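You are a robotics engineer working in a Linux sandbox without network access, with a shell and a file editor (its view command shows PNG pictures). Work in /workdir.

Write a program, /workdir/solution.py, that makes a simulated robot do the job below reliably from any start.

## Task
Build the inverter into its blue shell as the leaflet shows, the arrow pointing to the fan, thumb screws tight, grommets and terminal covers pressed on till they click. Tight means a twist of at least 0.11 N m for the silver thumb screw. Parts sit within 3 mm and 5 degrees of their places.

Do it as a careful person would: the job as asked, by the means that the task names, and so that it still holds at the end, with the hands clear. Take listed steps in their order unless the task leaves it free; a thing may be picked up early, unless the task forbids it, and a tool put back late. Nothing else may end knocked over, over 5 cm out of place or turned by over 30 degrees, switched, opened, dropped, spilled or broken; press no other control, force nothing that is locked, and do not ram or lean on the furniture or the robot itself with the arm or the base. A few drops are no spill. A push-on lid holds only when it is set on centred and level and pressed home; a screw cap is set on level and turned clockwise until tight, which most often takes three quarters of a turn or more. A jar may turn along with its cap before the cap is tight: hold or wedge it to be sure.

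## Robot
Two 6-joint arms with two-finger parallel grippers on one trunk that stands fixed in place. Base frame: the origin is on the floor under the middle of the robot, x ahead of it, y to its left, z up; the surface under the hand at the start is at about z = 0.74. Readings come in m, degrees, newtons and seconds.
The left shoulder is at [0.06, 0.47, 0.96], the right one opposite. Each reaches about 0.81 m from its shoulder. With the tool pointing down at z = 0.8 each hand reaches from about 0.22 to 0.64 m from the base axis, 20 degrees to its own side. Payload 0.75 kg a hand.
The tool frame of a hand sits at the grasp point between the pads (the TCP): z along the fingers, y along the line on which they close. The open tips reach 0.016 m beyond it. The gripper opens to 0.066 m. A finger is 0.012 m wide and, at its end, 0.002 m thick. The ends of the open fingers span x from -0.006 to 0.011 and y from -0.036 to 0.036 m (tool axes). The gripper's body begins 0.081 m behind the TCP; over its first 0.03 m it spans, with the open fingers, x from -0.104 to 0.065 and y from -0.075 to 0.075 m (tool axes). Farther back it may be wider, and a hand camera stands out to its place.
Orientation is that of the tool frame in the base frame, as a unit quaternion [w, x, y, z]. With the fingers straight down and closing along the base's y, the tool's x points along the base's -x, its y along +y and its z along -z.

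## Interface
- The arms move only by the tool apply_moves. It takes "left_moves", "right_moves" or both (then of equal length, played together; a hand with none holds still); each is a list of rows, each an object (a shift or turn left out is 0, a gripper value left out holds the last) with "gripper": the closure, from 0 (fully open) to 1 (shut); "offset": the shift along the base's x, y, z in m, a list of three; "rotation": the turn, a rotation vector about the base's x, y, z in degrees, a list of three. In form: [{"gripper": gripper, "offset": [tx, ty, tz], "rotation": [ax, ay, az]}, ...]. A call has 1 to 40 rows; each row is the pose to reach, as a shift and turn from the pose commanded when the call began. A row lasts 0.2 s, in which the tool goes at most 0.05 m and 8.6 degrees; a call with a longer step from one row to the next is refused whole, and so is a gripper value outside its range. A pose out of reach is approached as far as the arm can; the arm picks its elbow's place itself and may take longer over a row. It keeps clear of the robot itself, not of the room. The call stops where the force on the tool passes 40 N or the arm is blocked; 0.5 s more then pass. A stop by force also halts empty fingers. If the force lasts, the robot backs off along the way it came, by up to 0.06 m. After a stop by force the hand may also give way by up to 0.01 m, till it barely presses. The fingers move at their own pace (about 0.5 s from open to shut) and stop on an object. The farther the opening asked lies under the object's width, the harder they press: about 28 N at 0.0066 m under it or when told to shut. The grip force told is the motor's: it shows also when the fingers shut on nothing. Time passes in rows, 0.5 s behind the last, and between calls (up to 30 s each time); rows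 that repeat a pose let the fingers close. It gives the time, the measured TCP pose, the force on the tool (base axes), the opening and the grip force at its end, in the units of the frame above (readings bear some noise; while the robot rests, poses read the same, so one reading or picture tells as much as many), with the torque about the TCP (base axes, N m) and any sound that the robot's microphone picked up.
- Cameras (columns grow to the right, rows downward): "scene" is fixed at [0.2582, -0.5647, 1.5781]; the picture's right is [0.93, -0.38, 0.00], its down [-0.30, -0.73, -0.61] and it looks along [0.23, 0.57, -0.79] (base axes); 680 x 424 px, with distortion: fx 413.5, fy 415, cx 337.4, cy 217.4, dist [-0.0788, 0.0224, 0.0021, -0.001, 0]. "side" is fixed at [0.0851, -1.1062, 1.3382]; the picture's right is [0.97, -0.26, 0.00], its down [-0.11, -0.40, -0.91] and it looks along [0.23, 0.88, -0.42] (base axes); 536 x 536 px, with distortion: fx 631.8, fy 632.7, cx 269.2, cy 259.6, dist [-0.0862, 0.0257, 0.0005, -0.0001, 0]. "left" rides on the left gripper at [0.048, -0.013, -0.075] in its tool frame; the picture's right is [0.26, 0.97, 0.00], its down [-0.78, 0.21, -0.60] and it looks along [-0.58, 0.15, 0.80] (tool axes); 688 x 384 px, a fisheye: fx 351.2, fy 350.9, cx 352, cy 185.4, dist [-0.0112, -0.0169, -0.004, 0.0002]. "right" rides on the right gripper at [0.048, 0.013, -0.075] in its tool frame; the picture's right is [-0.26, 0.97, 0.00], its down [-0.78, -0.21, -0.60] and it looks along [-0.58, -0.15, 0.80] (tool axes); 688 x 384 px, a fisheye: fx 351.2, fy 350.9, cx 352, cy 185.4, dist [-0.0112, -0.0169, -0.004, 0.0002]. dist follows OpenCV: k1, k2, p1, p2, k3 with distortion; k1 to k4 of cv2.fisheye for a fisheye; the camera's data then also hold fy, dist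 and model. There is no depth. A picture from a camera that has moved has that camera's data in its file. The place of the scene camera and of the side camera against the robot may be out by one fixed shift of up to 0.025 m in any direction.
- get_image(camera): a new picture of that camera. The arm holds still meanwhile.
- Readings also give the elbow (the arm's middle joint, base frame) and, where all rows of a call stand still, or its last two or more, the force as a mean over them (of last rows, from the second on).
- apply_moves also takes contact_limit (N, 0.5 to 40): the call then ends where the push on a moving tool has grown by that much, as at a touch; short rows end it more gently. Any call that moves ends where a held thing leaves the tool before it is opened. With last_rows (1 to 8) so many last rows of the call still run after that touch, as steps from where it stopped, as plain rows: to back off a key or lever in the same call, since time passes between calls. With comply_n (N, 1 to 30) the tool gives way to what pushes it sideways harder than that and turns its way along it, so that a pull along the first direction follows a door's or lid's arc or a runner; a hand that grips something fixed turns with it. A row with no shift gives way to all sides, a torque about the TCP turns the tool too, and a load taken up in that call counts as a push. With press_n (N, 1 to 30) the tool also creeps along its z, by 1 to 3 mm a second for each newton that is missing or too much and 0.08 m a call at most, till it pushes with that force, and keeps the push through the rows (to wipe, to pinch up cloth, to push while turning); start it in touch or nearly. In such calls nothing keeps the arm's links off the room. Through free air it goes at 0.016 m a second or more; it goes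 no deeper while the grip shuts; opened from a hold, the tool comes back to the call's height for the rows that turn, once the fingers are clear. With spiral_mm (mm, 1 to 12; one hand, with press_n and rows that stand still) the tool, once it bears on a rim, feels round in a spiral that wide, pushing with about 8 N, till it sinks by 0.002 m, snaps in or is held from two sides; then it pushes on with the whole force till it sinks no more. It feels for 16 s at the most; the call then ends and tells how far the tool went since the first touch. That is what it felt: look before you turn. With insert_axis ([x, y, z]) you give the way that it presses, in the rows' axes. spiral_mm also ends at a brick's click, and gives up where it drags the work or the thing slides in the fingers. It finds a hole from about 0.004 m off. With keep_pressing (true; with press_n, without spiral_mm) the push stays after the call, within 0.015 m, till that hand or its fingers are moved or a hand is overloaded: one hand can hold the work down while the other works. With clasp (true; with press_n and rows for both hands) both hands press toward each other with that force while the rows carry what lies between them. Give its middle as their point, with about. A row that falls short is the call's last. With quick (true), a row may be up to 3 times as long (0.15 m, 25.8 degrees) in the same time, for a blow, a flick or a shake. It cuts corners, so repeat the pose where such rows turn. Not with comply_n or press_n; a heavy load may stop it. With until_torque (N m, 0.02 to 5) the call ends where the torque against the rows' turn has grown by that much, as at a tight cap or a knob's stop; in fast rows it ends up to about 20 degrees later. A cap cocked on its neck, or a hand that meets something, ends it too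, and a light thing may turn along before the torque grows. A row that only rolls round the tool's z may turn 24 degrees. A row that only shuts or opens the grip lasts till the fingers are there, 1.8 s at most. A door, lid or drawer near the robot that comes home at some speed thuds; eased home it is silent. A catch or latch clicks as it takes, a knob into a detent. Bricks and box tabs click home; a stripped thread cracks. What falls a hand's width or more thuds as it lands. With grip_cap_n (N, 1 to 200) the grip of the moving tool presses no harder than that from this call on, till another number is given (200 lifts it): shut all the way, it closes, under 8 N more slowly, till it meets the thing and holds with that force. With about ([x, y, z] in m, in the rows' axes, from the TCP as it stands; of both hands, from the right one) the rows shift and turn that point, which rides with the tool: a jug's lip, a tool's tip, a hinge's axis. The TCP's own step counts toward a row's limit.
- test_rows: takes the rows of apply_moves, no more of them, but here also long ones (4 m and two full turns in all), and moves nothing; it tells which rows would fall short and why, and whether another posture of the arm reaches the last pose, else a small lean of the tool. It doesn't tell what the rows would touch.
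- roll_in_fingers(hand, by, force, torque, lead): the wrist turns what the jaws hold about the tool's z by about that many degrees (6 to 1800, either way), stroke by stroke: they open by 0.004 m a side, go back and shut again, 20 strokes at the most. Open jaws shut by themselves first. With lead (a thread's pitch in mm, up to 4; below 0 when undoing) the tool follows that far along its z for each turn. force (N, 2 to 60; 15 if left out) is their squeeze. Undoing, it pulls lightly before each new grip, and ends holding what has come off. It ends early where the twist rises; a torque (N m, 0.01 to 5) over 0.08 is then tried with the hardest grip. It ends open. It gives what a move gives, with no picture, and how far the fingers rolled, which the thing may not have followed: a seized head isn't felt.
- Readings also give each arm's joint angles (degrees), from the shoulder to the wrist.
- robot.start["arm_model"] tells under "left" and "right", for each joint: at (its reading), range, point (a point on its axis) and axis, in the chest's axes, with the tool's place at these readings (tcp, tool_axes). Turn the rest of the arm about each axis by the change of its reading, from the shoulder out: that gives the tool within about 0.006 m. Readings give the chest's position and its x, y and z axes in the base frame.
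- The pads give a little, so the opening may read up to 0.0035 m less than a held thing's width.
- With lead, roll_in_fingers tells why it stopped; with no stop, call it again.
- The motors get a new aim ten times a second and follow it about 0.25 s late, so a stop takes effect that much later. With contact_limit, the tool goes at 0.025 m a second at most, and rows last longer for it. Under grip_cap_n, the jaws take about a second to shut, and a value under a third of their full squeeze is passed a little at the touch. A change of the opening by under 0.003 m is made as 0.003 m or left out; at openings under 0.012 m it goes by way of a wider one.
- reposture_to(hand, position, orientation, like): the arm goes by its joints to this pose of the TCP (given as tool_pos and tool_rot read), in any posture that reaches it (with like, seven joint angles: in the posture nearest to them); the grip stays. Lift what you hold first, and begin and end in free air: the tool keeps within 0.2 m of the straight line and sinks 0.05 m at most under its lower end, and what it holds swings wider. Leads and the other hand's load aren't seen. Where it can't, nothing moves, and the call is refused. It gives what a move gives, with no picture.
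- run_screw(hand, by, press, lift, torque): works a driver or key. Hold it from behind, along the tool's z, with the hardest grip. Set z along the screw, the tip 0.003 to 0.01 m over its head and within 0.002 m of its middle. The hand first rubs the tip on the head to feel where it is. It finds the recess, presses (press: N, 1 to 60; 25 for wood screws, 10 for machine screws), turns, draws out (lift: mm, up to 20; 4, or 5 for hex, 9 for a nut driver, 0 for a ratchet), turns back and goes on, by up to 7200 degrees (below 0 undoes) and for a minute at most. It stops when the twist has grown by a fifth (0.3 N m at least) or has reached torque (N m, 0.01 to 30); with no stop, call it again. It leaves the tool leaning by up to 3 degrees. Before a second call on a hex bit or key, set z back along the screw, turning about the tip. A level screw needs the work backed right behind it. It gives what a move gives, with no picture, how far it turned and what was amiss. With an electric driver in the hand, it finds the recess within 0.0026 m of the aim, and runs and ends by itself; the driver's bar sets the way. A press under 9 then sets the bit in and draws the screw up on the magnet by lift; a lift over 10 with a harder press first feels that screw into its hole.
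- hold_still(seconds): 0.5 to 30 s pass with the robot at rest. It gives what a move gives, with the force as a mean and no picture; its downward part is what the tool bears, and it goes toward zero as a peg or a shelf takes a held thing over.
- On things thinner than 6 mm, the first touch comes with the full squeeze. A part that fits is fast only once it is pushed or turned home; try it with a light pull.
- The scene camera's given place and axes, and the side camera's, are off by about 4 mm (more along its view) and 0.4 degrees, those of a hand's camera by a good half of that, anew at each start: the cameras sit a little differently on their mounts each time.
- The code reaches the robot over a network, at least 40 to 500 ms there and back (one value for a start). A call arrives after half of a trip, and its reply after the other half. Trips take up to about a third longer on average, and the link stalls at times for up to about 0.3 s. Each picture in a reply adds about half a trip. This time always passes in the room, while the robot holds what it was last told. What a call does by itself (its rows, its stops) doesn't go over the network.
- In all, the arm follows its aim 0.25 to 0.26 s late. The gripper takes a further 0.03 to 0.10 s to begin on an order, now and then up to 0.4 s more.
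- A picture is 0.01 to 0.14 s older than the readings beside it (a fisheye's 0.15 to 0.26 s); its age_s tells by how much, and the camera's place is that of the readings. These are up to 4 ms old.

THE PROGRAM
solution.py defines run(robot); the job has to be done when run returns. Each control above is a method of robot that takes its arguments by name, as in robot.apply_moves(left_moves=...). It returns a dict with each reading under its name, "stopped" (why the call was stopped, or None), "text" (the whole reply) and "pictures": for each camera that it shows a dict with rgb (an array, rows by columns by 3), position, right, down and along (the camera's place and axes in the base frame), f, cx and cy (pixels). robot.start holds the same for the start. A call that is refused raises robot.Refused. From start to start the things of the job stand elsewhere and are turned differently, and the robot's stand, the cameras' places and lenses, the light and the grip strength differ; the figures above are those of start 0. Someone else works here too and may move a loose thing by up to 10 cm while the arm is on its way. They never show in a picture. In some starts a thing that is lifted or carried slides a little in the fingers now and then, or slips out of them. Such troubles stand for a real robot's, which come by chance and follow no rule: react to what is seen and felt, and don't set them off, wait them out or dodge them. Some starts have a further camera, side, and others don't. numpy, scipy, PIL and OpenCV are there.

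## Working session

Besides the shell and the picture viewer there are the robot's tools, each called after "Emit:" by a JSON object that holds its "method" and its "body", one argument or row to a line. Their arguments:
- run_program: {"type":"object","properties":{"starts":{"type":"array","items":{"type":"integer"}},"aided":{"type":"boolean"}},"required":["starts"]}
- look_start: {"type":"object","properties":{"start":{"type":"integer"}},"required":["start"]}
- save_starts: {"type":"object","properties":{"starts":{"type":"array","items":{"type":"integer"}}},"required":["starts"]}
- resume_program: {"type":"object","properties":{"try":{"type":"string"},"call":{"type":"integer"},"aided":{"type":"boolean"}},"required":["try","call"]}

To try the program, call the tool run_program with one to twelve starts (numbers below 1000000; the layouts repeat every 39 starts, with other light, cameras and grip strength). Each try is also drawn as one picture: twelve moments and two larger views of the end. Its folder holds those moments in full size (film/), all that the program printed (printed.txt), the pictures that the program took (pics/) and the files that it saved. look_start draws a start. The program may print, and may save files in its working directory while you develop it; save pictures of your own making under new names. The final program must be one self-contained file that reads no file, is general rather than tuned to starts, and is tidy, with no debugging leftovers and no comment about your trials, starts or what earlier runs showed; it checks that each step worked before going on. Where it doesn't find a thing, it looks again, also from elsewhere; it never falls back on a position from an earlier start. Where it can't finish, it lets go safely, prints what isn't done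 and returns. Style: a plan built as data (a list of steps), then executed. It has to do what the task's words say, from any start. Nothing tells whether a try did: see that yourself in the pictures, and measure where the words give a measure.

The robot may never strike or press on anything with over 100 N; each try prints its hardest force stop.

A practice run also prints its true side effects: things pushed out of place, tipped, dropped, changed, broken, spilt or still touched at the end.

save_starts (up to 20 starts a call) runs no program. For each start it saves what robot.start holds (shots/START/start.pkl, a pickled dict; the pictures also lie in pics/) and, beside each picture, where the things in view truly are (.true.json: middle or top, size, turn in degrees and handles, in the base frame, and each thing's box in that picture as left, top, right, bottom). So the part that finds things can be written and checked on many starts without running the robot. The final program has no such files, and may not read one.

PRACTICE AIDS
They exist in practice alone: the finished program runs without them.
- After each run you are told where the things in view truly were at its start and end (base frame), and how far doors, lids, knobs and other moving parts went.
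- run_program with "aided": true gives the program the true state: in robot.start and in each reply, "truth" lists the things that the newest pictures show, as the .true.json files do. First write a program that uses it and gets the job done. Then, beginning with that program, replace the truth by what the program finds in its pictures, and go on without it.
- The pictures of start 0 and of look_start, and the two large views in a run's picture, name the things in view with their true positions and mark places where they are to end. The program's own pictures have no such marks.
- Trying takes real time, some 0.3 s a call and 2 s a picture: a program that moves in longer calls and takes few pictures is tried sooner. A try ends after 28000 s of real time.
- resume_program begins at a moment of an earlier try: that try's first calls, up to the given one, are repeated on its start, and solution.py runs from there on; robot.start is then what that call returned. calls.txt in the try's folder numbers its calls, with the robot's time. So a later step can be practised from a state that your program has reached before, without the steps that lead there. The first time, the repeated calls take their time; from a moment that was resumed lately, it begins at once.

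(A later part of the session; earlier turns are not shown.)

```bash
cd /workdir && cat src/g_world.py src/i_cell.py
```

```text
# ---------------------------------------------------------------- what is known of where things are

class Belief:
    """The joint covariance of the errors of all frames (an extended Kalman filter)."""

    def __init__(self):
        self.frames, self.P = [], np.zeros((0, 0))

    def learn(self, slope, before, change, after):
        """Take in that a twist with this slope and the covariance `before` was found to be `change`, within `after`."""
        gain = self.P @ slope.T @ np.linalg.inv(before)
        self.P = self.P - gain @ (before - after) @ gain.T
        self.P = (self.P + self.P.T) / 2
        for frame, step in zip(self.frames, (gain @ change).reshape(-1, 6)):
            frame.correct(step)


class Frame:
    """An uncertain pose `T` in a parent frame, or in the base frame. Its error is a twist in its own axes."""

    def __init__(self, belief, parent, T, spread):
        self.belief, self.parent, self.T = belief, parent, T
        self.slot = slice(len(belief.P), len(belief.P) + 6)
        belief.frames.append(self)
        belief.P = block_diag(belief.P, spread)

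    @property
    def pose(self):
        return self.parent.pose @ self.T if self.parent else self.T

    def slope(self, against=None):
        """How the errors of all frames show in this one's pose, or in its pose against another frame."""
        H = adjoint(inv(self.T)) @ self.parent.slope() if self.parent else np.zeros((6, len(self.belief.P)))
        H[:, self.slot] += np.eye(6)
        return H - adjoint(inv(self.pose) @ against.pose) @ against.slope() if against else H

    def spread(self, against=None):
        H = self.slope(against)
        return H @ self.belief.P @ H.T

    def correct(self, step):
        self.T = self.T @ untwist(step)

    def loosen(self, spread, kept=1.0):
        """Let the frame have moved by `spread`, keeping only a share of its earlier error."""
        P = self.belief.P
        P[self.slot] *= kept
        P[:, self.slot] *= kept
        P[self.slot, self.slot] += spread

    def put(self, parent, T, spread):
        self.parent, self.T = parent, T
        self.loosen(spread, 0.0)

    def attach(self, parent):
        """From now on ride with another frame."""
        A = np.eye(len(self.belief.P))
        A[self.slot] = self.slope(parent)
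        self.belief.P = A @ self.belief.P @ A.T
        self.T = inv(parent.pose) @ self.pose if parent else self.pose
        self.parent = parent


class Joints(Frame):
    """The tool's pose by the joints' readings `q`, each of which is off by an unknown `offset`."""

    def __init__(self, belief, chain, q):
        super().__init__(belief, None, None, np.diag(np.array([1.0, 0.5, 0.7, 2.5, 1.2, 2.5]) ** 2))
        self.chain, self.q, self.offset = chain, q, np.zeros(6)

    @property
    def pose(self):
        return self.chain.forward(self.q + self.offset)

    def slope(self, against=None):
        H = np.zeros((6, len(self.belief.P)))
        H[:, self.slot] = adjoint(pose(R=self.pose[:3, :3].T)) @ self.chain.jacobian(self.q + self.offset)
        return H

    def correct(self, step):
        self.offset = self.offset + step


class Thing(Frame):
    """`rest` tells how a thing lies while it is loose, `seat` where in the case it has been built in; `haunts` are places where it was."""

    def __init__(self, belief, kind):
        super().__init__(belief, None, shift(z=-1), doubt(0, 0))
        self.kind, self.shape, self.name = kind, kind.shape, kind.name
        self.rest = self.seat = None
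        self.haunts = []
        self.watched = True

    @property
    def lost(self):
        return self.rest is None and self.parent is None

    @property
    def middle(self):
        return apply(self.pose, self.shape.middle)

    def leeway(self, mm, degrees):
        """A covariance in the thing's own axes from spreads along and about the base's axes."""
        spread = carried(pose(R=self.pose[:3, :3].T), doubt(mm, degrees))
        if self.kind.small:
            spread[5], spread[:, 5] = 0, 0
        return spread

    def play(self):
        """How far a touch may have shifted the thing."""
        if self.parent:
            return doubt([0.5, 0.5, 1.5], [2, 2, 0]) if self.kind.small else doubt([1.5, 1.5, 0.7], [1.2, 0.7, 1])
        return self.leeway([6, 6, self.rest.rise / 2], [self.rest.lean / 2, self.rest.lean / 2, 10 if self.kind.small else 3])

    def lie(self, T, rest, mm, degrees):
        """Take the thing to rest about here, give or take a shift on the bench and a turn about the vertical."""
        self.parent, self.T, self.rest = None, T, rest
        self.loosen(self.leeway([mm, mm, rest.rise], [rest.lean, rest.lean, degrees]), 0.0)

    def lose(self):
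        self.haunts, self.rest, self.seat = self.haunts + [self.middle], None, None
        self.put(None, shift(z=-1), doubt(0, 0))

    def respin(self, S):
        """Turn the thing's frame by a turn under which it looks the same."""
        P, A = self.belief.P, adjoint(inv(S))
        P[self.slot] = A @ P[self.slot]
        P[:, self.slot] = P[:, self.slot] @ A.T
        self.T = self.T @ S


def measure(view, frame, shape, hidden_by=(), least=0.4, floor=doubt(0.15, 0.12), jolt=None):
    """Fit a shape where its frame is believed to be, and learn from the fit if that is a good one.

    `jolt` is a covariance by which the frame may have moved unnoticed. Returns the fit, and whether it was believed.
    """
    view.T = view.frame.pose
    guess, slope = frame.pose, frame.slope(view.frame)
    spread = slope @ frame.belief.P @ slope.T + floor
    points, depth = shape.corners[::max(1, len(shape.corners) // 24)], 0
    if isinstance(shape, Face):  # a rim's size is not seen well enough to tell how far away it is
        ray = np.r_[unit(apply(inv(guess), view.T[:3, 3]) - shape.middle), 0, 0, 0]
        depth = np.outer(ray, ray) * 0.005 ** 2
        spread = spread + depth

    def fit_within(spread):
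        sway = np.sqrt([np.trace(carried(shift(*-p), spread - depth)[:3, :3]) for p in points])
        pixels = np.median(sway * view.f[0] / np.linalg.norm(apply(guess, points) - view.T[:3, 3], axis=1))
        return fit_shape(view, shape, guess, spread, [r for r in (40, 28, 20, 14, 10) if r < 2.5 * pixels] + [6, 4, 2, 2], hidden_by)

    def surprise(fit):
        change = twist(inv(guess) @ fit.T)
        return change @ np.linalg.solve(spread, change)

    fit = fit_within(spread)
    if jolt is not None and (fit.cover < 0.85 or surprise(fit) > 14):
        other = fit_within(spread + jolt)
        if other.cover > max(least, fit.cover + (-0.03 if surprise(fit) > 14 else 0.08)) and other.seen > 0.7 * fit.seen:
            frame.loosen(jolt)
            fit, spread = other, spread + jolt
    believed = fit.cover >= least and fit.seen >= 12 and surprise(fit) < 30
    if believed:
        frame.belief.learn(slope, spread, twist(inv(guess) @ fit.T), fit.spread)
        view.T = view.frame.pose
    return fit, believed


# ---------------------------------------------------------------- the robot at its bench

EASY = np.array([30, 10, 80, 0, 80, 0])
PARKED = np.array([8, -14, 121, 0, 73, 0])
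JOINT_SPARE = np.array([5, 2.5, 10, 15, 5, 12])
SLIP = carried(pose(PINCH), doubt([2.5, 0.3, 2.5], [1, 8, 1]))  # how a held part may slide, in the tool frame
GAZES = np.array([turn(Z, b) @ turn(Y, 180 - s) @ turn(Z, r) for s in (8, 20, 32, 44) for b in range(0, 360, 20) for r in range(0, 360, 20)])


def hand(gap):
    return [(fingers(round(gap)), np.eye(4)), (HAND_BODY, np.eye(4))]


def room(pieces, T, scenery, far=0.01):
    """How far the pieces (shapes and their poses in a frame at T) keep from the scenery, up to `far`."""
    for (shape, own), (other, there) in itertools.product(pieces, scenery):
        if far > -0.01:
            far = min(far, separation(shape, T @ own, other, there, max(far, 0.0)))
    return far


def headroom(pieces, T):
    """How far the pieces keep above the bench."""
    return min(apply(T @ own, shape.corners)[:, 2].min() for shape, own in pieces) - TABLE


def effort(arm, T):
    """How much harder than at ease it is for an arm to work at each of many tool poses; infinite where it cannot.

    Poses like those at which its work has lately been `spoilt` count as harder.
    """
    q = arm.joints_for_all(T)
    _, shoulder, elbow, twisted, pitch, roll = np.moveaxis(q, -1, 0)
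    inside = ((q > JOINT_RANGE[0] + JOINT_SPARE) & (q < JOINT_RANGE[1] - JOINT_SPARE)).all(axis=-1)
    over = np.maximum(0, [(shoulder - 56) / 8, (shoulder - 63) / 1.2, (58 - elbow) / 15, (elbow - 145) / 15, (35 - pitch) / 18,
                          (pitch - 105) / 12, (abs(twisted) - 45) / 45, (abs(roll) - 130) / 25])
    motor = T[..., :3, :] @ (-0.11, 0, -0.116, 1)
    on_deck = (motor[..., 0] < 0.22) & (motor[..., 2] < 0.885)
    failed = sum(1.5 * np.exp(-(((T - S)[..., :2, 1:] / (0.2, 0.2, 0.02)) ** 2).sum(axis=(-1, -2))) for S in arm.spoilt)
    return np.where(inside & (T[..., 2, 2] < -0.35) & ~on_deck, (over ** 2).sum(axis=0) + failed, np.inf)


def spaced(arm, stops):
    """Joints in steps of one row along straight runs between the stops, easing off at both ends."""
    stops = np.array(stops)
    fine = np.vstack([np.linspace(a, b, 8, endpoint=False) for a, b in zip(stops, stops[1:])] + [stops[-1]])
    poses = [arm.chain.forward(q) for q in fine]
    rows = np.cumsum([0] + [max(np.divide(gap_between(a, b), (0.035, 7.0))) + 1e-6 for a, b in zip(poses, poses[1:])])
    marks = np.linspace(0, rows[-1], int(rows[-1]) + 2)[1:]
    marks = np.r_[marks[0] / 3, marks[:-1], marks[-1] - marks[0] * np.array([0.45, 0.15, 0])]
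    return list(np.array([np.interp(marks, rows, column) for column in fine.T]).T)


class Cell:
    """The arms, the things, and the ways of the hands between them."""

    def __init__(self, robot):
        self.robot, self.belief, self.things = robot, Belief(), []
        self.bench = Frame(self.belief, None, np.eye(4), doubt(0, 0))
        self.arms = [Arm(robot, side, self.belief) for side in ("left", "right")]
        self.arms[0].partner, self.arms[1].partner = self.arms[::-1]
        self.bounds, self.attempt = [], None

    def add(self, kind):
        self.things.append(Thing(self.belief, kind))
        return self.things[-1]

    def all(self, kind):
        return [t for t in self.things if t.kind is kind]

    def one(self, kind):
        return self.all(kind)[0]

    def riders(self, thing):
        """A thing and all that is built into it."""
        return [thing] + [r for t in self.things if t.parent is thing for r in self.riders(t)]

    def scenery(self, without=()):
        """The shapes and poses of all that a hand may run into."""
        return [(t.shape, t.pose) for t in self.things if t not in without and t.pose[2, 3] > 0] + self.bounds[1:] + [(DECK, np.eye(4))]

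    # ---- looking

    def observe(self, arm, *doubted, only=None):
        """Take a picture and measure the things near the hand in it. The load and the `doubted` may have shifted."""
        view = arm.take(arm.picture())
        self.measure_in(view, only or self.things, doubted)
        return view

    def measure_in(self, view, things, doubted=()):
        eye, load = view.frame.pose[:3, 3], view.arm.load
        view.fits, view.missed = {}, {}
        for thing in sorted(things, key=lambda t: (t is not load, t not in doubted, -t.shape.radius)):
            ray, size = thing.middle - eye, thing.shape.radius
            if thing.watched and norm(ray) < 0.3 + size and angle_between(ray, view.T[:3, 2]) < 60 + np.degrees(size / norm(ray)):
                jolt = carried(inv(thing.T), SLIP) if thing is load else thing.play() if thing in doubted or thing.kind is LOWER else None
                least = thing.kind.least + (0.15 if jolt is None and thing.kind.small else 0)
                screens = self.screening(thing, eye)
                aspects = [(thing.shape, screens, least)]
                if thing.kind.face and angle_between(-ray, thing.pose[:3, 2]) < 50:
                    whole = thing is not load and (thing.kind is not SCREW or thing.rest is not None and thing.rest.lying)
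                    aspects = [(thing.kind.face, screens + [(view.fingers, view.arm.tool.pose)], 0.5)] + aspects * whole
                for aspect in aspects:
                    fit, believed = measure(view, thing, *aspect, jolt=jolt)
                    if believed:
                        break
                (view.fits if believed else view.missed)[thing] = fit

    def screening(self, thing, eye):
        """The things that may stand between the eye and this one."""
        ray, screens = thing.middle - eye, []
        for other in self.things:
            to = other.middle - eye
            aside = norm(to - ray * np.clip(to @ ray / (ray @ ray), 0, 1))
            if other is not thing and other.watched and aside < other.shape.radius + thing.shape.radius:
                screens.append((other.shape, other.pose))
        return screens

    def look_at(self, target, distance, *doubted, unlike=None, arms=None):
        """Observe a point from the easiest free place; with `unlike`, from another side than in that picture."""
        options = []
        for arm in arms or self.arms:
            eyes = pose(target) @ GAZES @ shift(z=-distance)
            T = eyes @ turn(X, -10) @ inv(arm.camera.T)
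            q = arm.joints_for_all(T)
            cost = effort(arm, T) + (np.arccos(-GAZES[:, 2, 2]) / 0.44) ** 2 + (((q - arm.q) / (200, 200, 200, 90, 200, 200)) ** 2).sum(axis=1)
            cost += arm.busy * 1e3 + (self.bounds == []) * 1e3 * np.maximum(0, T[:, 0, 3] - 0.57)
            if unlike is not None:
                cost += 4 * np.maximum(0, 1 - np.linalg.norm(eyes[:, :3, 3] - unlike.T[:3, 3], axis=1) / (0.7 * distance))
            options += [(cost[k], arm, T[k]) for k in np.argsort(cost)[:150] if cost[k] < 100]
        safe = 0.07 if any(thing.lost and thing.shape.high[2] > 0.04 for thing in self.things) else 0.035
        for _, arm, T in sorted(options, key=lambda option: option[0]):
            if headroom(hand(FINGER_TRAVEL), T) > safe and room(hand(FINGER_TRAVEL), T, self.scenery(), 0.02) > 0.015:
                self.travel(arm, T, None if arm.load else FINGER_TRAVEL)
                return self.observe(arm, *doubted)
        raise Blind("there is no place to look from")

    # ---- moving

    def route(self, arm, goal, gap):
        """Joints by which the hand and its load get to a goal through free air."""
        other = arm.partner
        scenery = self.scenery(self.riders(arm.load) if arm.load else ()) + [(shape, other.tool.pose) for shape, _ in hand(other.gap)]
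        pieces = hand(max(gap, arm.gap)) + ([(arm.load.shape, arm.load.T)] if arm.load else [])

        def room_at(q):
            T = arm.pose_at(q)
            return room(pieces, T, scenery, min(0.02, headroom(pieces, T)))

        def raised(q, height):
            T = arm.pose_at(q)
            inward = unit((arm.chain.shoulder - T[:3, 3]) * (1, 1, 0))
            tries = (arm.joints_for(pose(height * (Z + k * inward)) @ T) for k in (0, 0.4, 0.8, -0.6))
            return next((r for r in tries if r is not None and room_at(r) > min(0.012, room_at(q))), q)

        start, best = arm.q, (-1.0, None)
        ends = room_at(start), room_at(goal)
        tops = [arm.pose_at(q)[2, 3] for q in (start, goal)]
        for level, via in [(z, []) for z in (0, 0.83, 0.86, 0.89, 0.93, 0.98)] + [(z, [EASY]) for z in (0.9, 1.0)]:
            stops = [raised(q, level - z) if level > z + 0.01 else q for q, z in zip((start, goal), tops)]
            between = [np.r_[(start + goal)[0] / 2, q[1:3] - 15, q[3:5], (start + goal)[5] / 2] for q in via]
            path = spaced(arm, [start, stops[0]] + between + [stops[1], goal])
            worst = 1.0
            for k, q in enumerate(path[:-1]):
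                need = min(0.015, ends[0] + 0.002 * k, ends[1] + 0.002 * (len(path) - 2 - k)) - MM
                worst = min(worst, room_at(q) - need)
                if worst < best[0]:
                    break
            if worst >= 0:
                return path
            best = max(best, (worst, path), key=lambda pair: pair[0])
        if best[0] < -0.008:
            raise Trouble("the %s hand has no free way" % arm.side)
        return best[1]

    def travel(self, arm, T, gap=None):
        """Take a hand to a pose, round all that is known to be in the way."""
        goal = arm.reach(T)
        if not arm.partner.busy:
            self.park(arm.partner)
        self.go(arm, goal, gap)

    def go(self, arm, goal, gap=None):
        if not arm.aim_known:
            arm.swing_to(arm.q)
        arm.steer(self.route(arm, goal, gap or arm.gap), gap)

    def park(self, arm):
        if np.abs(arm.q - PARKED)[:5].max() > 5:
            self.go(arm, np.r_[PARKED[:5], arm.q[5] / 2])
```

```bash
cd /workdir && cat src/e_parts.py src/k_survey.py
```

```text
# ---------------------------------------------------------------- the hand (tool frame, mm)

FINGER_TRAVEL = 66.0


def finger(side, gap, drawn=True):
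    corners = [(9, 0, 16), (-0.9, 0, 16), (9, 1.8, 16), (-0.9, 1.8, 16),
               (20, 4.9, -40), (-19.7, 4.9, -40), (21.6, 21, -40), (-5, 21, -40)]
    return Solid([(x, side * (gap / 2 + y), z) for x, y, z in corners], "black", crease=179, drawn=drawn)


def knuckle(side, gap):
    y = side * (gap / 2 + np.array([6.0, 25.0]))
    root = [(x, side * (gap / 2 + b), z) for x, b, z in
            [(20, 4.9, -38), (-19.5, 4.7, -38), (21.6, 20.6, -38), (-5, 21, -38),
             (23, 6, -55), (-26, 6, -55), (23, 27, -55), (-8, 27, -55),
             (24, 7, -81), (-26, 8, -81), (24, 33, -81), (-8, 33, -81)]]
    return [Solid(root, "black", drawn=False),
            lathe((23, 0, -54), [(y[0], 8.5), (y[1], 9.8)], "black", axis=1, sides=12, drawn=False)]


@cache
def fingers(gap):
    """The two fingers at an opening in mm."""
    return Shape([finger(1, gap), finger(-1, gap)] + knuckle(1, gap) + knuckle(-1, gap), 1.0)


HAND_BODY = Shape([box((-35, 35), (-80, 80), (-115, -76), "black"), box((25, 70), (-30, 30), (-105, -65), "black"),
                   box((-110, -30), (-30, 30), (-145, -88), "black"), box((-48, 48), (-45, 45), (-245, -115), "black")], 5.0)
DECK = Shape([box((-100, 189), (-700, 700), (768, 830), "black")]
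             + [lathe((60, y, 0), [(830, 110), (905, 110), (1000, 70)], "black", sides=8) for y in (470, -470)], 10.0)


# ---------------------------------------------------------------- the parts (own frames, mm)

CORNERS = list(itertools.product((1, -1), repeat=2))


def lower_shell():
    """Origin under the middle; the arrow lies on the flange at -y and points to -x."""
    solids = [box((-118, 118), (-46, 46), (0, 2), "blue"), box((-48.1, 8.3), (-68.1, -51.8), (8.5, 8.6), "yellow")]
    for a in (1, -1):
        solids += [box((-118, 118), (a * 43, a * 46), (0, 29.6), "blue"), box((-95, 95), (a * 46, a * 72), (0, 8.5), "blue"),
                   box((-85, 85), (a * 36.2, a * 43), (0, 4.9), "blue"), box((a * 85, a * 87.7), (-43, 43), (0, 10.1), "blue")]
    for a, b in CORNERS:
        solids += [lathe((a * 101, b * 37.5, 0), [(2, 4.27), (58.8, 4.27)], "any", sides=12),
                   lathe((a * 101, b * 37.5, 0), [(58.8, 4.27), (59, 4.27)], "brass", sides=12),
                   lathe((a * 101, b * 37.5, 0), [(59, 2.0), (59.1, 2.0)], "any", sides=12),
                   lathe((a * 70, b * 61, 0), [(8.5, 4.0), (8.6, 4.0)], "any", sides=12),
                   box((a * 115.5, a * 118), (b * 39.9, b * 43), (0, 29.6), "blue"),
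                   box((a * 107.7, a * 110.3), (b * 39.9, b * 43), (0, 29.6), "blue")]
    return Shape(solids, 2.0)


def upper_shell():
    solids = [box((-118, 118), (-46, 46), (28.9, 30.9), "blue")]
    solids += [box((-118, 118), (a * 43, a * 46), (0, 28.9), "blue") for a in (1, -1)]
    solids += [box((-73, 73), (y - 0.8, y + 0.8), (30.9, 42), "blue") for y in (-20, -12, -4, 4, 12, 20)]
    solids += [lathe((a * 101, b * 37.5, 0), [(30.9, 2.6), (31, 2.6)], "any", sides=12) for a, b in CORNERS]
    return Shape(solids, 2.0)


def fan_end():
    """Origin in the middle of the plate's lower edge; +y is inward, the red terminal at +x."""
    solids = [box((-42.5, 42.5), (-1, 1), (0, 55), "black"), box((-19.4, 19.4), (1, 14.4), (5, 42.3), "black"),
              lathe((0, 0, 22), [(-2.2, 18), (-1, 18)], "any", axis=1, sides=12, drawn=False)]
    for x, paint in ((27.1, "red"), (-27.1, "black")):
        solids += [lathe((x, 0, 42), [(-1, 7.1), (-22.5, 6.8), (-24, 5.3)], paint, axis=1, sides=16, crease=60),
                   lathe((x, 0, 42), [(1, 4.3), (8.8, 4.3)], "brass", axis=1, sides=8, crease=60)]
    return Shape(solids, 1.5)


def outlet_end():
    """Origin in the middle of the plate's lower edge; +y is inward."""
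    return Shape([box((-42.5, 42.5), (-1, 1), (0, 55), "black"), box((-33.1, 20.1), (-5.5, -1), (2.7, 49.1), "black"),
                  box((-30.8, -9.4), (1, 18.6), (5.3, 45.9), "black"), box((-3.7, 17.6), (1, 18.6), (5.3, 45.9), "black"),
                  box((22.6, 30), (-4.4, -1), (28.5, 45.4), "red"), box((22.1, 30.5), (1, 5.9), (28.5, 45.4), "black")], 1.5)


def circuit_board():
    """Origin on the bench under the middle; the heat sink is at -x, +y."""
    solids = [box((-84, 84), (-41.1, 41.1), (1.5, 3.1), "green"), box((-54.9, 10.9), (18.85, 40.8), (27.3, 47.5), "white"),
              box((-54.9, 10.9), (18.85, 22), (3.1, 27.3), "white", drawn=False),
              box((-44.4, -0.7), (-10.3, 4), (47.1, 47.4), "yellow"), box((-44.1, -1), (-10.3, 4), (3.1, 47.1), "black", drawn=False),
              box((-44.4, -44.1), (-10.3, 4), (7, 47.4), "yellow"), box((-1, -0.7), (-10.3, 4), (7, 47.4), "yellow"),
              box((-35.4, -9.7), (-17.3, 12), (10, 39.4), "any", drawn=False), box((16, 74), (-41, -36), (3.1, 22), "any", drawn=False),
              lathe((74.5, -15.7, 21.9), [(-7.4, 14.2), (-3.4, 18.2), (3.4, 18.2), (7.4, 14.2)], "copper", axis=0, sides=14, crease=90),
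              box((55.7, 78.9), (5, 13.8), (3.1, 23.4), "red")]
    for x, y, radius, top in ((4, -31.1, 7, 38.3), (-66.3, -17.5, 5.7, 29.5), (-66.3, -0.2, 5.7, 29.5)):
        solids += [lathe((x, y, 0), [(3.1, radius + 0.6), (top - 0.1, radius + 0.6)], "black", sides=12, drawn=False),
                   lathe((x, y, 0), [(top - 0.1, radius), (top, radius)], "white", sides=12)]
    return Shape(solids, 2.0)


def liner():
    return Shape([box((-83.5, 83.5), (-34, 34), (0, 1), "pale")]
                 + [box((-83.5, 83.5), (a * 33.2, a * 34), (1, 4), "pale") for a in (1, -1)], 2.0)


def pad():
    return Shape([box((-30, 30), (-10, 10), (-1.5, 1.5), "pink")], 1.5)


def grommet():
    """Origin in the middle of the head, the peg along -z. So it is with the screw and the covers."""
    return Shape([lathe((0, 0, 0), [(-4.3, 7.5), (4.3, 7.5)], "black"), lathe((0, 0, 0), [(-12.7, 3.6), (-4.3, 3.6)], "black", sides=12),
                  lathe((0, 0, 0), [(4.3, 3.05), (4.5, 3.05)], "brass", sides=16)], 1.0)


def screw():
    return Shape([lathe((0, 0, 0), [(-4.5, 7.4), (4.5, 7.4)], "silver"), lathe((0, 0, 0), [(-7.5, 3.5), (-4.5, 3.5)], "silver", sides=12),
                  lathe((0, 0, 0), [(-17.5, 1.5), (-7.5, 1.5)], "silver", sides=12)], 0.7)


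def cover(paint):
    return Shape([lathe((0, 0, 0), [(-9.5, 9.4), (9.5, 9.4)], paint)], 1.0)


# ---------------------------------------------------------------- what else is on the bench

def strip():
    """The wooden strip along x, with four small holes and four large ones."""
    return Shape([box((-136, 136), (-13, 13), (0, 14), "wood")]
                 + [lathe((x, 0, 0), [(14, r), (14.1, r)], "any", sides=12) for x, r in STRIP_HOLES], 3.0)


STRIP_HOLES = [(x, 4.5 if x > 0 else 2.5) for x in range(-119, 120, 34)]


def rack():
    """The rack in which the two ends stand, along x, at y = 37.5 and -37.5."""
    return Shape([box((-48, 48), (-67, 67), (0, 3), "wood")]
                 + [box((a * 40.5, a * 46), (b * 32.5, b * 42.5), (3, 16), "wood") for a, b in CORNERS], 3.0)


def stand():
    """The stand of the liner (at y = -35) and the pad (at y = 50)."""
    return Shape([box((-50, 50), (-70, 70), (0, 3), "wood"), box((-44, 44), (-55, -15), (3, 15), "wood", drawn=False)]
                 + [box((a * 12, a * 20), (44, 56), (3, 16), "wood") for a in (1, -1)], 3.0)


def leaflet():
    """The room that the leaflet takes up. Origin in the middle of its foot; it leans back towards +x."""
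    return Shape([Solid([(x, y, z) for x, z in ((-10, 0), (140, 270), (200, 0)) for y in (-232, 232)], "any")], 8.0)


# ---------------------------------------------------------------- how things may rest and be held

Rest = namedtuple("Rest", "T lying turns rise lean")  # turns: yaws worth trying; rise, lean: doubt in mm, degrees
Grasp = namedtuple("Grasp", "T width opening cost")  # T: the tool's pose on the part; width (0: unknown), opening in mm
PINCH = np.array([4, 0, 16]) * MM  # the middle of the fingertips' ends, in the tool frame
TILTS = (0, 15, -15, 30, -30)


@dataclass(eq=False)
class Kind:
    """A sort of thing. It is put down in its first rest; a match counts from the score `sure`, a fit from the cover `least`.

    It looks the same from `sides` sides about its z, and with `faces` = 2 also upside down.
    `marks` (some places, their half width, their paint) tell one end from the other where the outline does not.
    `face` is all that can be trusted of a shiny thing seen end on, whose sides mirror what is round it.
    """
    name: str
    shape: Shape
    rests: list
    sure: float
    grasps: list = ()
    count: int = 1
    sides: int = 1
    faces: int = 1
    marks: tuple = None
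    pokes: list = ()
    least: float = 0.4
    face: Face = None

    @property
    def small(self):
        return self.shape.radius < 0.02

    @property
    def rise(self):
        """How far it is lifted straight up before it may go another way."""
        return 0.014 if self.small else 0.028

    @cached_property
    def rough_grasps(self):
        """Grasps across a round thing that lies on its side, in any direction. They are only good for putting it elsewhere."""
        grasps = []
        for angle, aside in itertools.product(range(0, 360, 15), (0, 3, -3)):
            closing, across = turn(Z, angle)[:3, :2].T
            centre = 0 if abs(closing[1]) < 0.75 else -self.shape.middle[2] / MM
            grasps += pinches(centre * Y + aside * across, (closing,), 0, 5, (0, 25, -25, 42, -42, 55, -55),
                              self.shape.radius * 1.7 / MM + abs(centre) + 2, abs(aside) / 6, True)
        return [g._replace(T=turn(X, -90) @ g.T) for g in grasps]

    def alike(self, T, lying=False):
        """The poses in which it looks as it does in T. A round thing that lies is held by its level diameter only."""
        return np.vstack([spins(T @ turn(X, 180 * k), 2 if lying and self.small else self.sides) for k in range(self.faces)])


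def resting(tip, height, turns, rise=0.3, lean=0.15):
    return Rest(shift(z=height * MM) @ turn(X, tip), tip > 30, turns, rise, lean)


def pinches(point, closings, width, depth, tilts=TILTS, spare=12, cost=0.0, shallow=False):
    """Grasps of a spot `width` mm across, at tilts about the closing line, the fingertips `depth` mm past the spot.

    With `shallow`, no corner of a tilted fingertip goes deeper than that.
    """
    grasps = []
    for y, tilt in itertools.product(closings, tilts):
        past = (depth - 5 * abs(np.sin(np.radians(tilt)))) / np.cos(np.radians(tilt)) if shallow else depth
        T = pose(np.array(point) * MM, np.c_[np.cross(y, -Z), y, -Z]) @ turn(Y, tilt) @ pose(past * MM * Z - PINCH)
        grasps.append(Grasp(T, width, min(width + spare, FINGER_TRAVEL), cost))
    return grasps


def pokes(top, tilts):
    """Poses in which the shut fingertips bear on the middle of a round part's end, `top` mm up its z."""
    ways = [turn(X, 180) @ turn(axis, tilt) for tilt in tilts for axis in (X, Y) if (axis is Y or 0 < tilt <= 60)]
    return [Grasp(shift(z=top * MM) @ R @ pose(np.sign(R[2, :3].round(3)) * (5, 1.8, 0) * MM - PINCH), 0, 0, 0) for R in ways]


def plate_pinches(y, width, height):
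    return pinches((0, y, height), (Y, -Y), width, 0, (0, 10, -10, 20, -20, 30, -30, 40, -40), 14)


def wall_pinches(x, y, cost):
    return pinches((x, y, 29.6), (Y, -Y), 3, 17, cost=cost)


TWIRL = Grasp(turn(X, 180) @ shift(z=-0.0108), 14.8, 28, 0)  # a thumb screw from above, on the axis of the wrist
LOWER = Kind("lower shell", lower_shell(), [resting(0, 0, 44)], 0.35,
             wall_pinches(0, 44.5, 0) + wall_pinches(0, -44.5, 0) + wall_pinches(-27, -44.5, 0.3) + wall_pinches(36, 44.5, 0.5),
             marks=([(-20, -60, 8.6)], 14, "yellow"))
UPPER = Kind("upper shell", upper_shell(), [resting(0, 0, 44)], 0.35, pinches((0, 0, 42), (Y,), 41.6, 8, spare=14), sides=2)
BOARD = Kind("circuit board", circuit_board(), [resting(0, 0, 36)], 0.1, pinches((-22.5, -3.2, 47.4), (X, -X), 43.7, 17), least=0.25)
LINER = Kind("liner", liner(), [resting(0, 0, 36, 6, 0.5), resting(0, 16, 36, 6, 0.5)], 0.4,
             [g for x in (0, -30, 30) for tilt in (0, 15, -15)
              for g in pinches((x, 33.6, 4), (Y, -Y), 0.8, 3.5, (tilt,), 11, abs(x) / 60 + abs(tilt) / 10, True)], sides=2)
PAD = Kind("thermal pad", pad(),
           [resting(0, 1.5, 24, 3, 6), resting(0, 17.5, 24, 2, 3), resting(45, 11, 24, 3, 12), resting(80, 13, 24, 3, 12)], 0.25,
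           pinches((0, 0, 1.5), (Y,), 20, 3.4, shallow=True)
           + pinches((0, 0, 0), (X,), 60, 1.2, TILTS + (45, -45), cost=1.0, shallow=True), sides=2, faces=2)
FAN = Kind("fan end", fan_end(), [resting(0, 3, 24, 1, 2)], 0.35, plate_pinches(6.1, 16.6, 30), least=0.3)
OUTLET = Kind("outlet end", outlet_end(), [resting(0, 3, 24, 1, 2)], 0.3, plate_pinches(6.55, 24.1, 32), least=0.3)
GROMMET = Kind("grommet", grommet(), [resting(0, 12.7, 1, 2.5, 1), resting(80, 7.5, 16, 1.5, 15)], 0.3,
               pinches((0, 0, 0), (X,), 15, 3, TILTS + (45, -45, 60, -60, 80, -80, 110, -110), 10), count=4, sides=24,
               pokes=pokes(4.3, (0, 20, -20, 35, -35)))
SCREW = Kind("thumb screw", screw(), [resting(90, 7.4, 24, 0.3, 1), resting(0, 21, 1, 0.7, 4), resting(90, 21.4, 24, 0.5, 5)], 0.42,
             pinches((0, 0, 0), (X,), 14.8, 3, (20, 35, -35, 45, -45, 55, -55, 70, -70, 90, -90, 110, -110, 125, -125, 140, -140), 10)
             + pinches((0, 0, 0), (X,), 14.8, 3, (0,), 10, cost=0.8),
             count=4, sides=24, least=0.3, face=Face(7.15, 4.5))
RED_COVER, BLACK_COVER = (Kind(paint + " cover", cover(paint), [resting(0, 9.5, 1), resting(90, 9.4, 12)], 0.4,
                               pinches((0, 0, 1), (X,), 18.8, 3, (0, 20, -20, 35, -35, 45, -45, 50, -50, 55, -55, 80, -80)), sides=24,
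                               pokes=pokes(9.5, (20, -20, 40, -40, 60, -60)), face=Face(9.3, 9.5))
                          for paint in ("red", "black"))
STRIP = Kind("strip", strip(), [resting(0, 0, 72)], 0.3, marks=([(x, 0, 14) for x, _ in STRIP_HOLES[:4]], 5, "wood"))
RACK = Kind("rack", rack(), [resting(0, 0, 36)], 0.1)
STAND = Kind("stand", stand(), [resting(0, 0, 36)], 0.1)


# ---------------------------------------------------------------- looking over the bench

TOUR = [(0.28, 0.46), (0.28, 0.26), (0.28, 0.06), (0.47, 0.06), (0.47, 0.26), (0.47, 0.46), (0.65, 0.4), (0.65, 0.22), (0.63, 0.04)]
WHOLE_BENCH = (0.48, 0.0), (0.31, 0.58)


def calibrate(cell):
    """Find how each camera sits on its hand, and park the arms."""
    for arm in cell.arms:
        seen = arm.sight_fingers(cell.robot.start["pictures"][arm.side])
        arm.swing_to(PARKED)
        if not (seen or arm.sight_fingers(arm.picture())):
            raise Trouble("the %s camera does not show its fingers" % arm.side)


def tour(cell):
    """Pictures of the whole bench, from each hand over its own half."""
    views = []
    for arm, (x, y) in itertools.product(cell.arms, TOUR):
        with suppress(Blind):
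            views.append(cell.look_at((x, -y * arm.chain.sense, TABLE), 0.25, arms=[arm]))
    return views


def revisit(cell, views, things):
    """Measure things in earlier pictures, which also tells better where those were taken from."""
    present = [arm.reply for arm in cell.arms]
    for view in views:
        view.arm.read(view.reply)
        cell.measure_in(view, things)
    for arm, reply in zip(cell.arms, present):
        arm.read(reply)
    for view in views:
        view.T = view.arm.chain.forward(view.q + view.arm.joints.offset) @ view.arm.camera.T


def supports(cell, kind):
    """The large things on which a kind of thing would show if it had fallen there."""
    paint = kind.shape.paints[0]
    return [t for t in cell.things if not (t.lost or t.kind.small or paint in t.shape.paints)
            and (paint != "silver" or t.shape.paints[0] in ("blue", "wood")) or not t.watched]


def known(cell, kind, atop=False):
    """What is not to be mistaken for a kind of thing: all that has been found, but for what it may lie on, and what is round the bench."""
    holder = STRIP if kind.small else {LINER: STAND, PAD: STAND, FAN: RACK, OUTLET: RACK}.get(kind)
    beyond = [(shape, shift(x=-0.014) @ T) for shape, T in cell.bounds[:1] if kind not in (LOWER, UPPER)]
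    return cell.scenery(supports(cell, kind) if atop else cell.all(holder))[:-1] + beyond


def oriented(views, kind, T):
    """A pose or its reverse, whichever the pictures show the thing's marks for."""
    def marks(T):
        places, half, paint = kind.marks
        return sum(Chart(p, half * MM, MM).share(views, paint).mean() for p in apply(T, np.array(places) * MM))

    return max(spins(T, 2), key=marks) if kind.marks else T


def leaning(views, shape, rests, spot, hidden, level):
    """The match for a thin thing that may lean either way. Of each rest's match and its reverse, the edges tell the true one."""
    def cover(one):
        spread = carried(pose(R=one.T[:3, :3].T), doubt([2.5, 2.5, one.rest.rise], [one.rest.lean, one.rest.lean, 6]))
        return sum(fit_shape(view, shape, one.T, spread, (20, 14, 10, 6, 4, 2, 2)).cover for view in views) + one.score / 2

    found = list(filter(None, (match(views, shape, [rest], spot, hidden, level) for rest in rests)))
    reverses = [one._replace(T=pose(one.T[:3, 3], turn(Z, 180)[:3, :3] @ one.T[:3, :3])) for one in found if one.rest.lying]
    return max(found + reverses, key=cover, default=None)


def inspect(cell, thing, kind, spot, level):
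    """Look closely whether a lost thing lies at a spot, and how; from another side too if one picture leaves doubt."""
    views, rests, strip, thin = [], kind.rests, cell.one(STRIP), thing.kind is PAD
    if thing.kind is SCREW and strip.shape.depth(apply(inv(strip.pose), [np.r_[spot[:2], TABLE + 0.007]]))[0] < 0:
        rests, level = SCREW.rests[1:], 0
    with suppress(Blind):
        while len(views) < 2:
            views.append(cell.look_at(spot, 0.14 + 0.8 * kind.shape.radius, unlike=views[0] if views else None))
            found = (leaning if thin else match)(views, kind.shape, rests, spot, known(cell, thing.kind, level > 0), level)
            if found is None or found.score < kind.sure or thin and len(views) == 1:
                continue
            thing.lie(oriented(views, kind, found.T), found.rest, 2, 10)
            if level or thing.haunts and not kind.small and thing.kind is not LOWER:
                thing.loosen(thing.leeway([0, 0, 4], [5, 5, 0]))
            cell.measure_in(views[-1], cell.riders(thing), [thing])
            doubtful = len(views) == 1 and found.score < 0.65
            if max([fit.cover for fit in views[-1].fits.values()], default=0) > kind.least + (0.3 if doubtful else 0.1):
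                return
            thing.lose()
            thing.haunts.pop()


def find(cell, views, kind, centre, half):
    """Look for the lost things of a kind in an area of some pictures, then on top of other things. Tells whether all have been found."""
    lost = [t for t in cell.all(kind) if t.lost]
    whole = replace(kind, shape=joined(cell.riders(lost[0])), rests=kind.rests[:1] if kind is SCREW else kind.rests)
    for atop in (False, True):
        below = [(t.shape, t.pose) for t in supports(cell, kind) if atop]
        for found in search(views, whole, centre, half, known(cell, kind, atop), len(lost), below) if lost else ():
            if lost and found.score > kind.sure / 2:
                inspect(cell, lost[0], whole, apply(found.T, kind.shape.middle), found.level)
                lost = [t for t in lost if t.lost]
    return not lost


def seek(cell, thing):
    """Find a lost thing again: near where it last was, or else anywhere on the bench. Tells whether it was found."""
    views = []
    for spot in [np.r_[haunt[:2], TABLE] for haunt in thing.haunts[:-3:-1]]:
        for k in range(2):
            with suppress(Blind):
                views.append(cell.look_at(spot, 0.26, unlike=views[-1] if k and views else None))
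                if find(cell, views, thing.kind, spot, 0.13):
                    return True
    return find(cell, views + tour(cell), thing.kind, *WHOLE_BENCH)


def survey(cell):
    """Find all things: the large ones, by which the cameras are placed, then the small ones."""
    views = tour(cell)
    for kinds in ((LOWER, UPPER, LINER), (BOARD, FAN, OUTLET, RACK, STAND, STRIP)):
        cell.bounds = find_bounds(views)
        things = [cell.add(kind) for kind in kinds]
        for thing in filter(lambda thing: thing.lost, things * 2):
            held = {RACK: FAN, STAND: LINER}.get(thing.kind)
            area = (cell.one(held).middle, 0.08) if held else WHOLE_BENCH
            for found in search(views, thing.kind, *area, known(cell, thing.kind))[:1]:
                if found.score > thing.kind.sure:
                    thing.lie(oriented(views, thing.kind, found.T), found.rest, 10, 5)
        revisit(cell, views, things)
        for thing in things:
            if not (thing.lost or thing.kind in (RACK, STAND) or any(thing in view.fits for view in views)):
                thing.lose()
    for kind in (PAD, RED_COVER, BLACK_COVER, GROMMET, SCREW):
        for _ in range(kind.count):
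            cell.add(kind)
    for kind in dict.fromkeys(thing.kind for thing in cell.things if thing.lost and thing.kind not in (RACK, STAND)):
        with suppress(Trouble):
            find(cell, views, kind, *WHOLE_BENCH)
```

```bash
cd /workdir && cat tb.sh ln.sh sc.sh; ls runs | tail -30; ./tb.sh 040 | head -120
```

```text
#!/bin/bash
# tb.sh RUN : troubles per start
for d in /workdir/runs/$1_start*; do echo "## $(basename $d) $(grep STEP $d/log.txt | awk '{printf "%s:%s ", substr($2,1,3), $NF}')"
grep -nE "TROUBLE|FAILED" $d/log.txt | sed -E "s/ +TROUBLE \(['\"](the |there is )?/ /; s/['\"],\) @ / @/; s/(play|steer|glide|carry_out|run|__enter__|<module>)( < |$)//g; s/ < /</g" | cut -c1-${W:-105} | awk '{k=$0; sub(/^[0-9]+:/,"",k); if(k==p){printf " +%s",substr($0,1,index($0,":")-1)}else{printf "\n%s",$0}; p=k} END{print ""}' | grep .; done
#!/bin/bash
# ln.sh RUN_startS from to : terse log by line numbers
sed -n "$2,$3p" runs/$1/log.txt | grep -v "${V:-^ o\|^ s \|CHECKP\|plan$\|  match\|  fit\|  search}" | sed -E 's/ +/ /g; s/\[ /[/g; s/\. / /g; s/\.\]/]/g; s/ c=[0-9]+ cpu=[0-9]+//; s/== t=/@/; s/ < (carry_out|run|<module>).*//; s/: the force on the tool.*one//; s/; the commanded pose is now the measured one//; s/\.0 t/ t/g; s/the thumb screw//; s/-0 /0 /g; s/TRUEOFF/TO/' | cut -c1-${W:-170} | grep -v "${X:-^$}"
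#!/bin/bash
# sc.sh RUN_startS from to : terse log
awk -v p="$2" -v q="$3" '$0~p{f=1} f&&q!=""&&$0~q{print;exit} f' runs/$1/log.txt | grep -v "^ o\|^ s \|CHECKP\|plan$\|  match\|  fit\|  search\|inspect\|  -> \| seek " | sed -E 's/ +/ /g; s/\[ /[/g; s/\. / /g; s/\.\]/]/g; s/ c=[0-9]+ cpu=[0-9]+//; s/== t=/@/; s/ q \[.*//; s/ < (carry_out|run|<module>).*//; s/: the force on the tool.*one//; s/; the commanded pose is now the measured one//; s/\.0 t/ t/g; s/ gap [0-9.]+//; s/ w [0-9.]+$//; s/the thumb screw//; s/-0 /0 /g; s/TRUEOFF/TO/' | cut -c1-${W:-170} | grep -v "${X:-^$}" | head -${4:-200}
034_start1
034_start12
034_start2
034_start21
034_start3
034_start6
034_start8
034_start9
035_start0
035_start1
035_start12
035_start2
035_start21
035_start3
035_start6
035_start8
035_start9
036_start2
037_start2
038_start2
039_start6
040_start12
040_start14
040_start21
040_start25
040_start29
040_start3
040_start33
040_start37
040_start7
## 040_start12 gro:853 lin:914 cir:1150 the:1240 fan:1307 out:1729 upp:1894 thu:3536 red:3618 bla:3697 
210: grommet is not where it was @sight<close_in<pick<shift_part<fetch<
504: lower shell is not where it was @sight<slide<stand_case<
506: right hand was stopped in row 4 (right hand): the force on the tool passed its limit at 40 N (the re
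509: right hand was stopped in row 5 (right hand): the force on the tool passed its limit at 40 N (the re
553: thumb screw lies otherwise than it seemed @close_in<pick<shift_part<set_aside<set_aside<stand_case
560: thumb screw is not where it was @sight<close_in<pick<shift_part<set_aside<stand_case
829: right hand was stopped in row 2 (right hand): the held thing left the tool; the commanded pose is no
931: left hand was stopped in row 7 (left hand): the held thing left the tool; the commanded pose is now 
1071: left hand was stopped in row 9 (left hand): the held thing left the tool; the commanded pose is now
1081: left hand was stopped in row 8 (left hand): the held thing left the tool; the commanded pose is now
1085: fingers did not shut on the thumb screw @take_head<tighten<_run_code
1093: left hand was stopped in row 6 (left hand): the held thing left the tool; the commanded pose is now
## 040_start14 gro:962 lin:1037 cir:1105 the:1214 fan:1288 out:1453 upp:1589 thu:3018 red:3238 bla:3492 
586: right hand was stopped in row 9 (right hand): the held thing left the tool; the commanded pose is no
590: fingers did not shut on the thumb screw @take_head<tighten<_run_code
748: fingers did not shut on the thumb screw as they should @close_in<pick<shift_part<fetch<
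756: thumb screw is not where it was @sight<close_in<pick<shift_part<fetch<
804: thumb screw is nowhere to be seen @find_lost<_run_code<_run_module_as_main +856 +904
905:FAILED thumb screw enough
## 040_start21 gro:811 lin:867 cir:1166 the:1216 fan:1286 out:1562 upp:1837 thu:3645 red:4446 bla:4446 
269: grommet has not clicked @press_home<_run_code<_run_module_as_main
551: upper shell does not sit right @check_fit<true_lid<_run_code<_run_module_as_main
781: left hand was stopped in row 5 (left hand): the held thing left the tool; the commanded pose is now 
876: right hand was stopped in row 9 (right hand): the held thing left the tool; the commanded pose is no
880: fingers did not shut on the thumb screw @take_head<tighten<_run_code
997: left hand was stopped in row 20 (left hand): the held thing left the tool; the commanded pose is now
1023: no way to bring the red cover @fetch<_run_code<_run_module_as_main +1037
1183: right hand was stopped in row 3 (right hand): the force on the tool passed its limit at 40 N (the r
1192: red cover is not where it was @sight<poke<press_home<
1257: right hand was kept back by the robot's own limits @spy<push<press<push_on<
1260: left hand was kept back by the robot's own limits @draw_back<steadied<__exit__<push_on<
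1267:FAILED red cover enough
1274: no way to bring the black cover @fetch<_run_code<_run_module_as_main
1290:FAILED black cover enough
## 040_start25 gro:610 lin:662 cir:758 the:793 fan:864 out:1027 upp:1162 thu:2424 red:2526 bla:3058 
546: right hand was stopped in row 10 (right hand): the held thing left the tool; the commanded pose is n
878: right hand was stopped in row 3 (right hand): the force on the tool passed its limit at 42 N (the re
883: lower shell lies otherwise than it seemed @close_in<steadied<poke<press_home<
892: black cover is not where it was @sight<poke<press_home< +960
983: right hand cannot hold the case @steadied<push_on<_run_code<_run_module_as_main
## 040_start29 gro:926 lin:979 cir:1064 the:2822 fan:2911 out:4551 
170: left hand was stopped in row 13 (left hand): the force on the tool passed its limit at 40 N (the rea
174: left hand was stopped in row 8 (left hand): the force on the tool passed its limit at 40 N (the read
199: left hand was stopped in row 7 (left hand): the force on the tool passed its limit at 40 N (the read
203: left hand was stopped in row 13 (left hand): the force on the tool passed its limit at 40 N (the rea
206: a place is out of the left arm's reach @reach<line<enter<work_in<insert<put_down<put_back
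227: left hand was stopped in row 6 (left hand): the arm was blocked; the commanded pose is now the measu
231: left hand was stopped in row 6 (left hand): the force on the tool passed its limit at 40 N (the read
287: left hand was stopped in row 3 (left hand): the force on the tool passed its limit at 41 N (the read
417: no way to bring the thermal pad @fetch<_run_code<_run_module_as_main +589 +604 +659
676: lower shell lies otherwise than it seemed @close_in<slide<stand_case<
853: no way to bring the thermal pad @fetch<_run_code<_run_module_as_main
854:FAILED thermal pad enough
939: outlet end does not go in @work_in<insert<set_in<_run_code<_run_module_as_main
1102: outlet end is nowhere to be seen @put_down<put_back<clear_away<
1159: no way to bring the outlet end @fetch<_run_code<_run_module_as_main +1200 +1214 +1381 +1548
1549:FAILED outlet end enough
## 040_start3 gro:1468 lin:1624 cir:1749 the:1830 fan:1897 out:2734 upp:2989 thu:4435 red:4520 
160: right hand was stopped in row 4 (right hand): the force on the tool passed its limit at 40 N (the re
212: grommet is not where it was @sight<poke<press_home<
354: grommet is nowhere to be seen @find_lost<_run_code<_run_module_as_main
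520: grommet is not where it was @sight<close_in<pick<shift_part<set_aside<<genexpr><fetch +539 +558 +577
578:FAILED grommet enough
662: grommet is not where it was @sight<close_in<pick<shift_part<set_aside<set_aside<stand_case
800: a place is out of the right arm's reach @reach<rub<rub<sink<work_in<insert<set_in<
875: outlet end does not go in @work_in<insert<set_in<_run_code<_run_module_as_main
1020: outlet end is not where it was @sight<close_in<pick<fetch< +1077 +1093 +1134
1135:FAILED outlet end enough
1495: left hand was stopped in row 8 (left hand): the held thing left the tool; the commanded pose is now
1616: right hand was stopped in row 8 (right hand): the force on the tool passed its limit at 40 N (the r
## 040_start33 gro:822 lin:890 cir:974 the:1061 fan:1129 out:1185 upp:1282 thu:2790 red:3637 bla:4046 
612: fingers did not shut on the thumb screw @take_head<tighten<_run_code
620: right hand was stopped in row 11 (right hand): the held thing left the tool; the commanded pose is n
808: left hand was stopped in row 12 (left hand): the held thing left the tool; the commanded pose is now
823: no way to bring the red cover @fetch<_run_code<_run_module_as_main +837 +851 +1020 +1055 +1150
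1151:FAILED red cover enough
1156: no way to bring the black cover @fetch<_run_code<_run_module_as_main +1180 +1194 +1238 +1253 +1323
1324:FAILED black cover enough
## 040_start37 gro:618 lin:666 cir:899 the:1011 fan:1078 out:1929 upp:2698 thu:3223 red:3555 bla:4522 
503: no way to bring the outlet end @fetch<_run_code<_run_module_as_main +690
703: left hand was kept back by the robot's own limits @grip<slide<stand_case<
710: lower shell is not where it was @sight<close_in<slide<stand_case<
738: lower shell is not where it was @sight<slide<stand_case<
758: a place is out of the left arm's reach @reach<line<slide<stand_case<
759:FAILED outlet end enough
786: upper shell is not where it was @sight<close_in<pick<fetch<
837: a place is out of the right arm's reach @reach<line<enter<work_in<insert<set_in<
946: a place is out of the right arm's reach @reach<line<sink<work_in<insert<set_in<
950: right hand was stopped in row 4 (right hand): the force on the tool passed its limit at 40 N (the re +953
977: upper shell is not where it was @sight<close_in<pick<fetch<
1034: upper shell lies otherwise than it seemed @close_in<pick<fetch<
1041: upper shell is not where it was @sight<close_in<pick<fetch<
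1042:FAILED upper shell enough
1072: hole for the thumb screw is not to be seen @aim<work_in<stand_screw< +1105
1136: thumb screw meets nothing where it should @touch_down<stand_screw<_run_code +1167
1200: hole for the thumb screw is not to be seen @aim<work_in<stand_screw< +1233
1234:FAILED thumb screw enough
1265: right hand cannot hold the case @steadied<push_on<_run_code<_run_module_as_main +1289 +1313 +1337 +1361 +1385
1386:FAILED red cover enough
1433: right hand cannot hold the case @steadied<push_on<_run_code<_run_module_as_main +1464 +1495 +1526
1732: no way to bring the black cover @fetch<_run_code<_run_module_as_main
1847: thumb screw does not go in @work_in<insert<put_down<shift_part<set_aside<stand_case<
1848:FAILED black cover enough
## 040_start7 gro:718 lin:779 cir:872 the:1011 fan:1065 out:1168 upp:1324 thu:2239 red:2475 bla:2573 
344: thermal pad lies otherwise than it seemed @close_in<pick<shift_part<fetch<
464: right hand was stopped in row 5 (right hand): the held thing left the tool; the commanded pose is no
544: thumb screw is not in its hole @tighten<_run_code<_run_module_as_main
710: left hand was stopped in row 6 (left hand): the held thing left the tool; the commanded pose is now 
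716: left hand was stopped in row 2 (left hand): the held thing left the tool; the commanded pose is now 
724: left hand was stopped in row 10 (left hand): the held thing left the tool; the commanded pose is now
728: fingers did not shut on the thumb screw @take_head<tighten<_run_code +734 +740 +746
747:FAILED thumb screw enough
778: no place to look from @look_at<inspect<find<seek<put_down<shift_part<set_aside<stand_case
```

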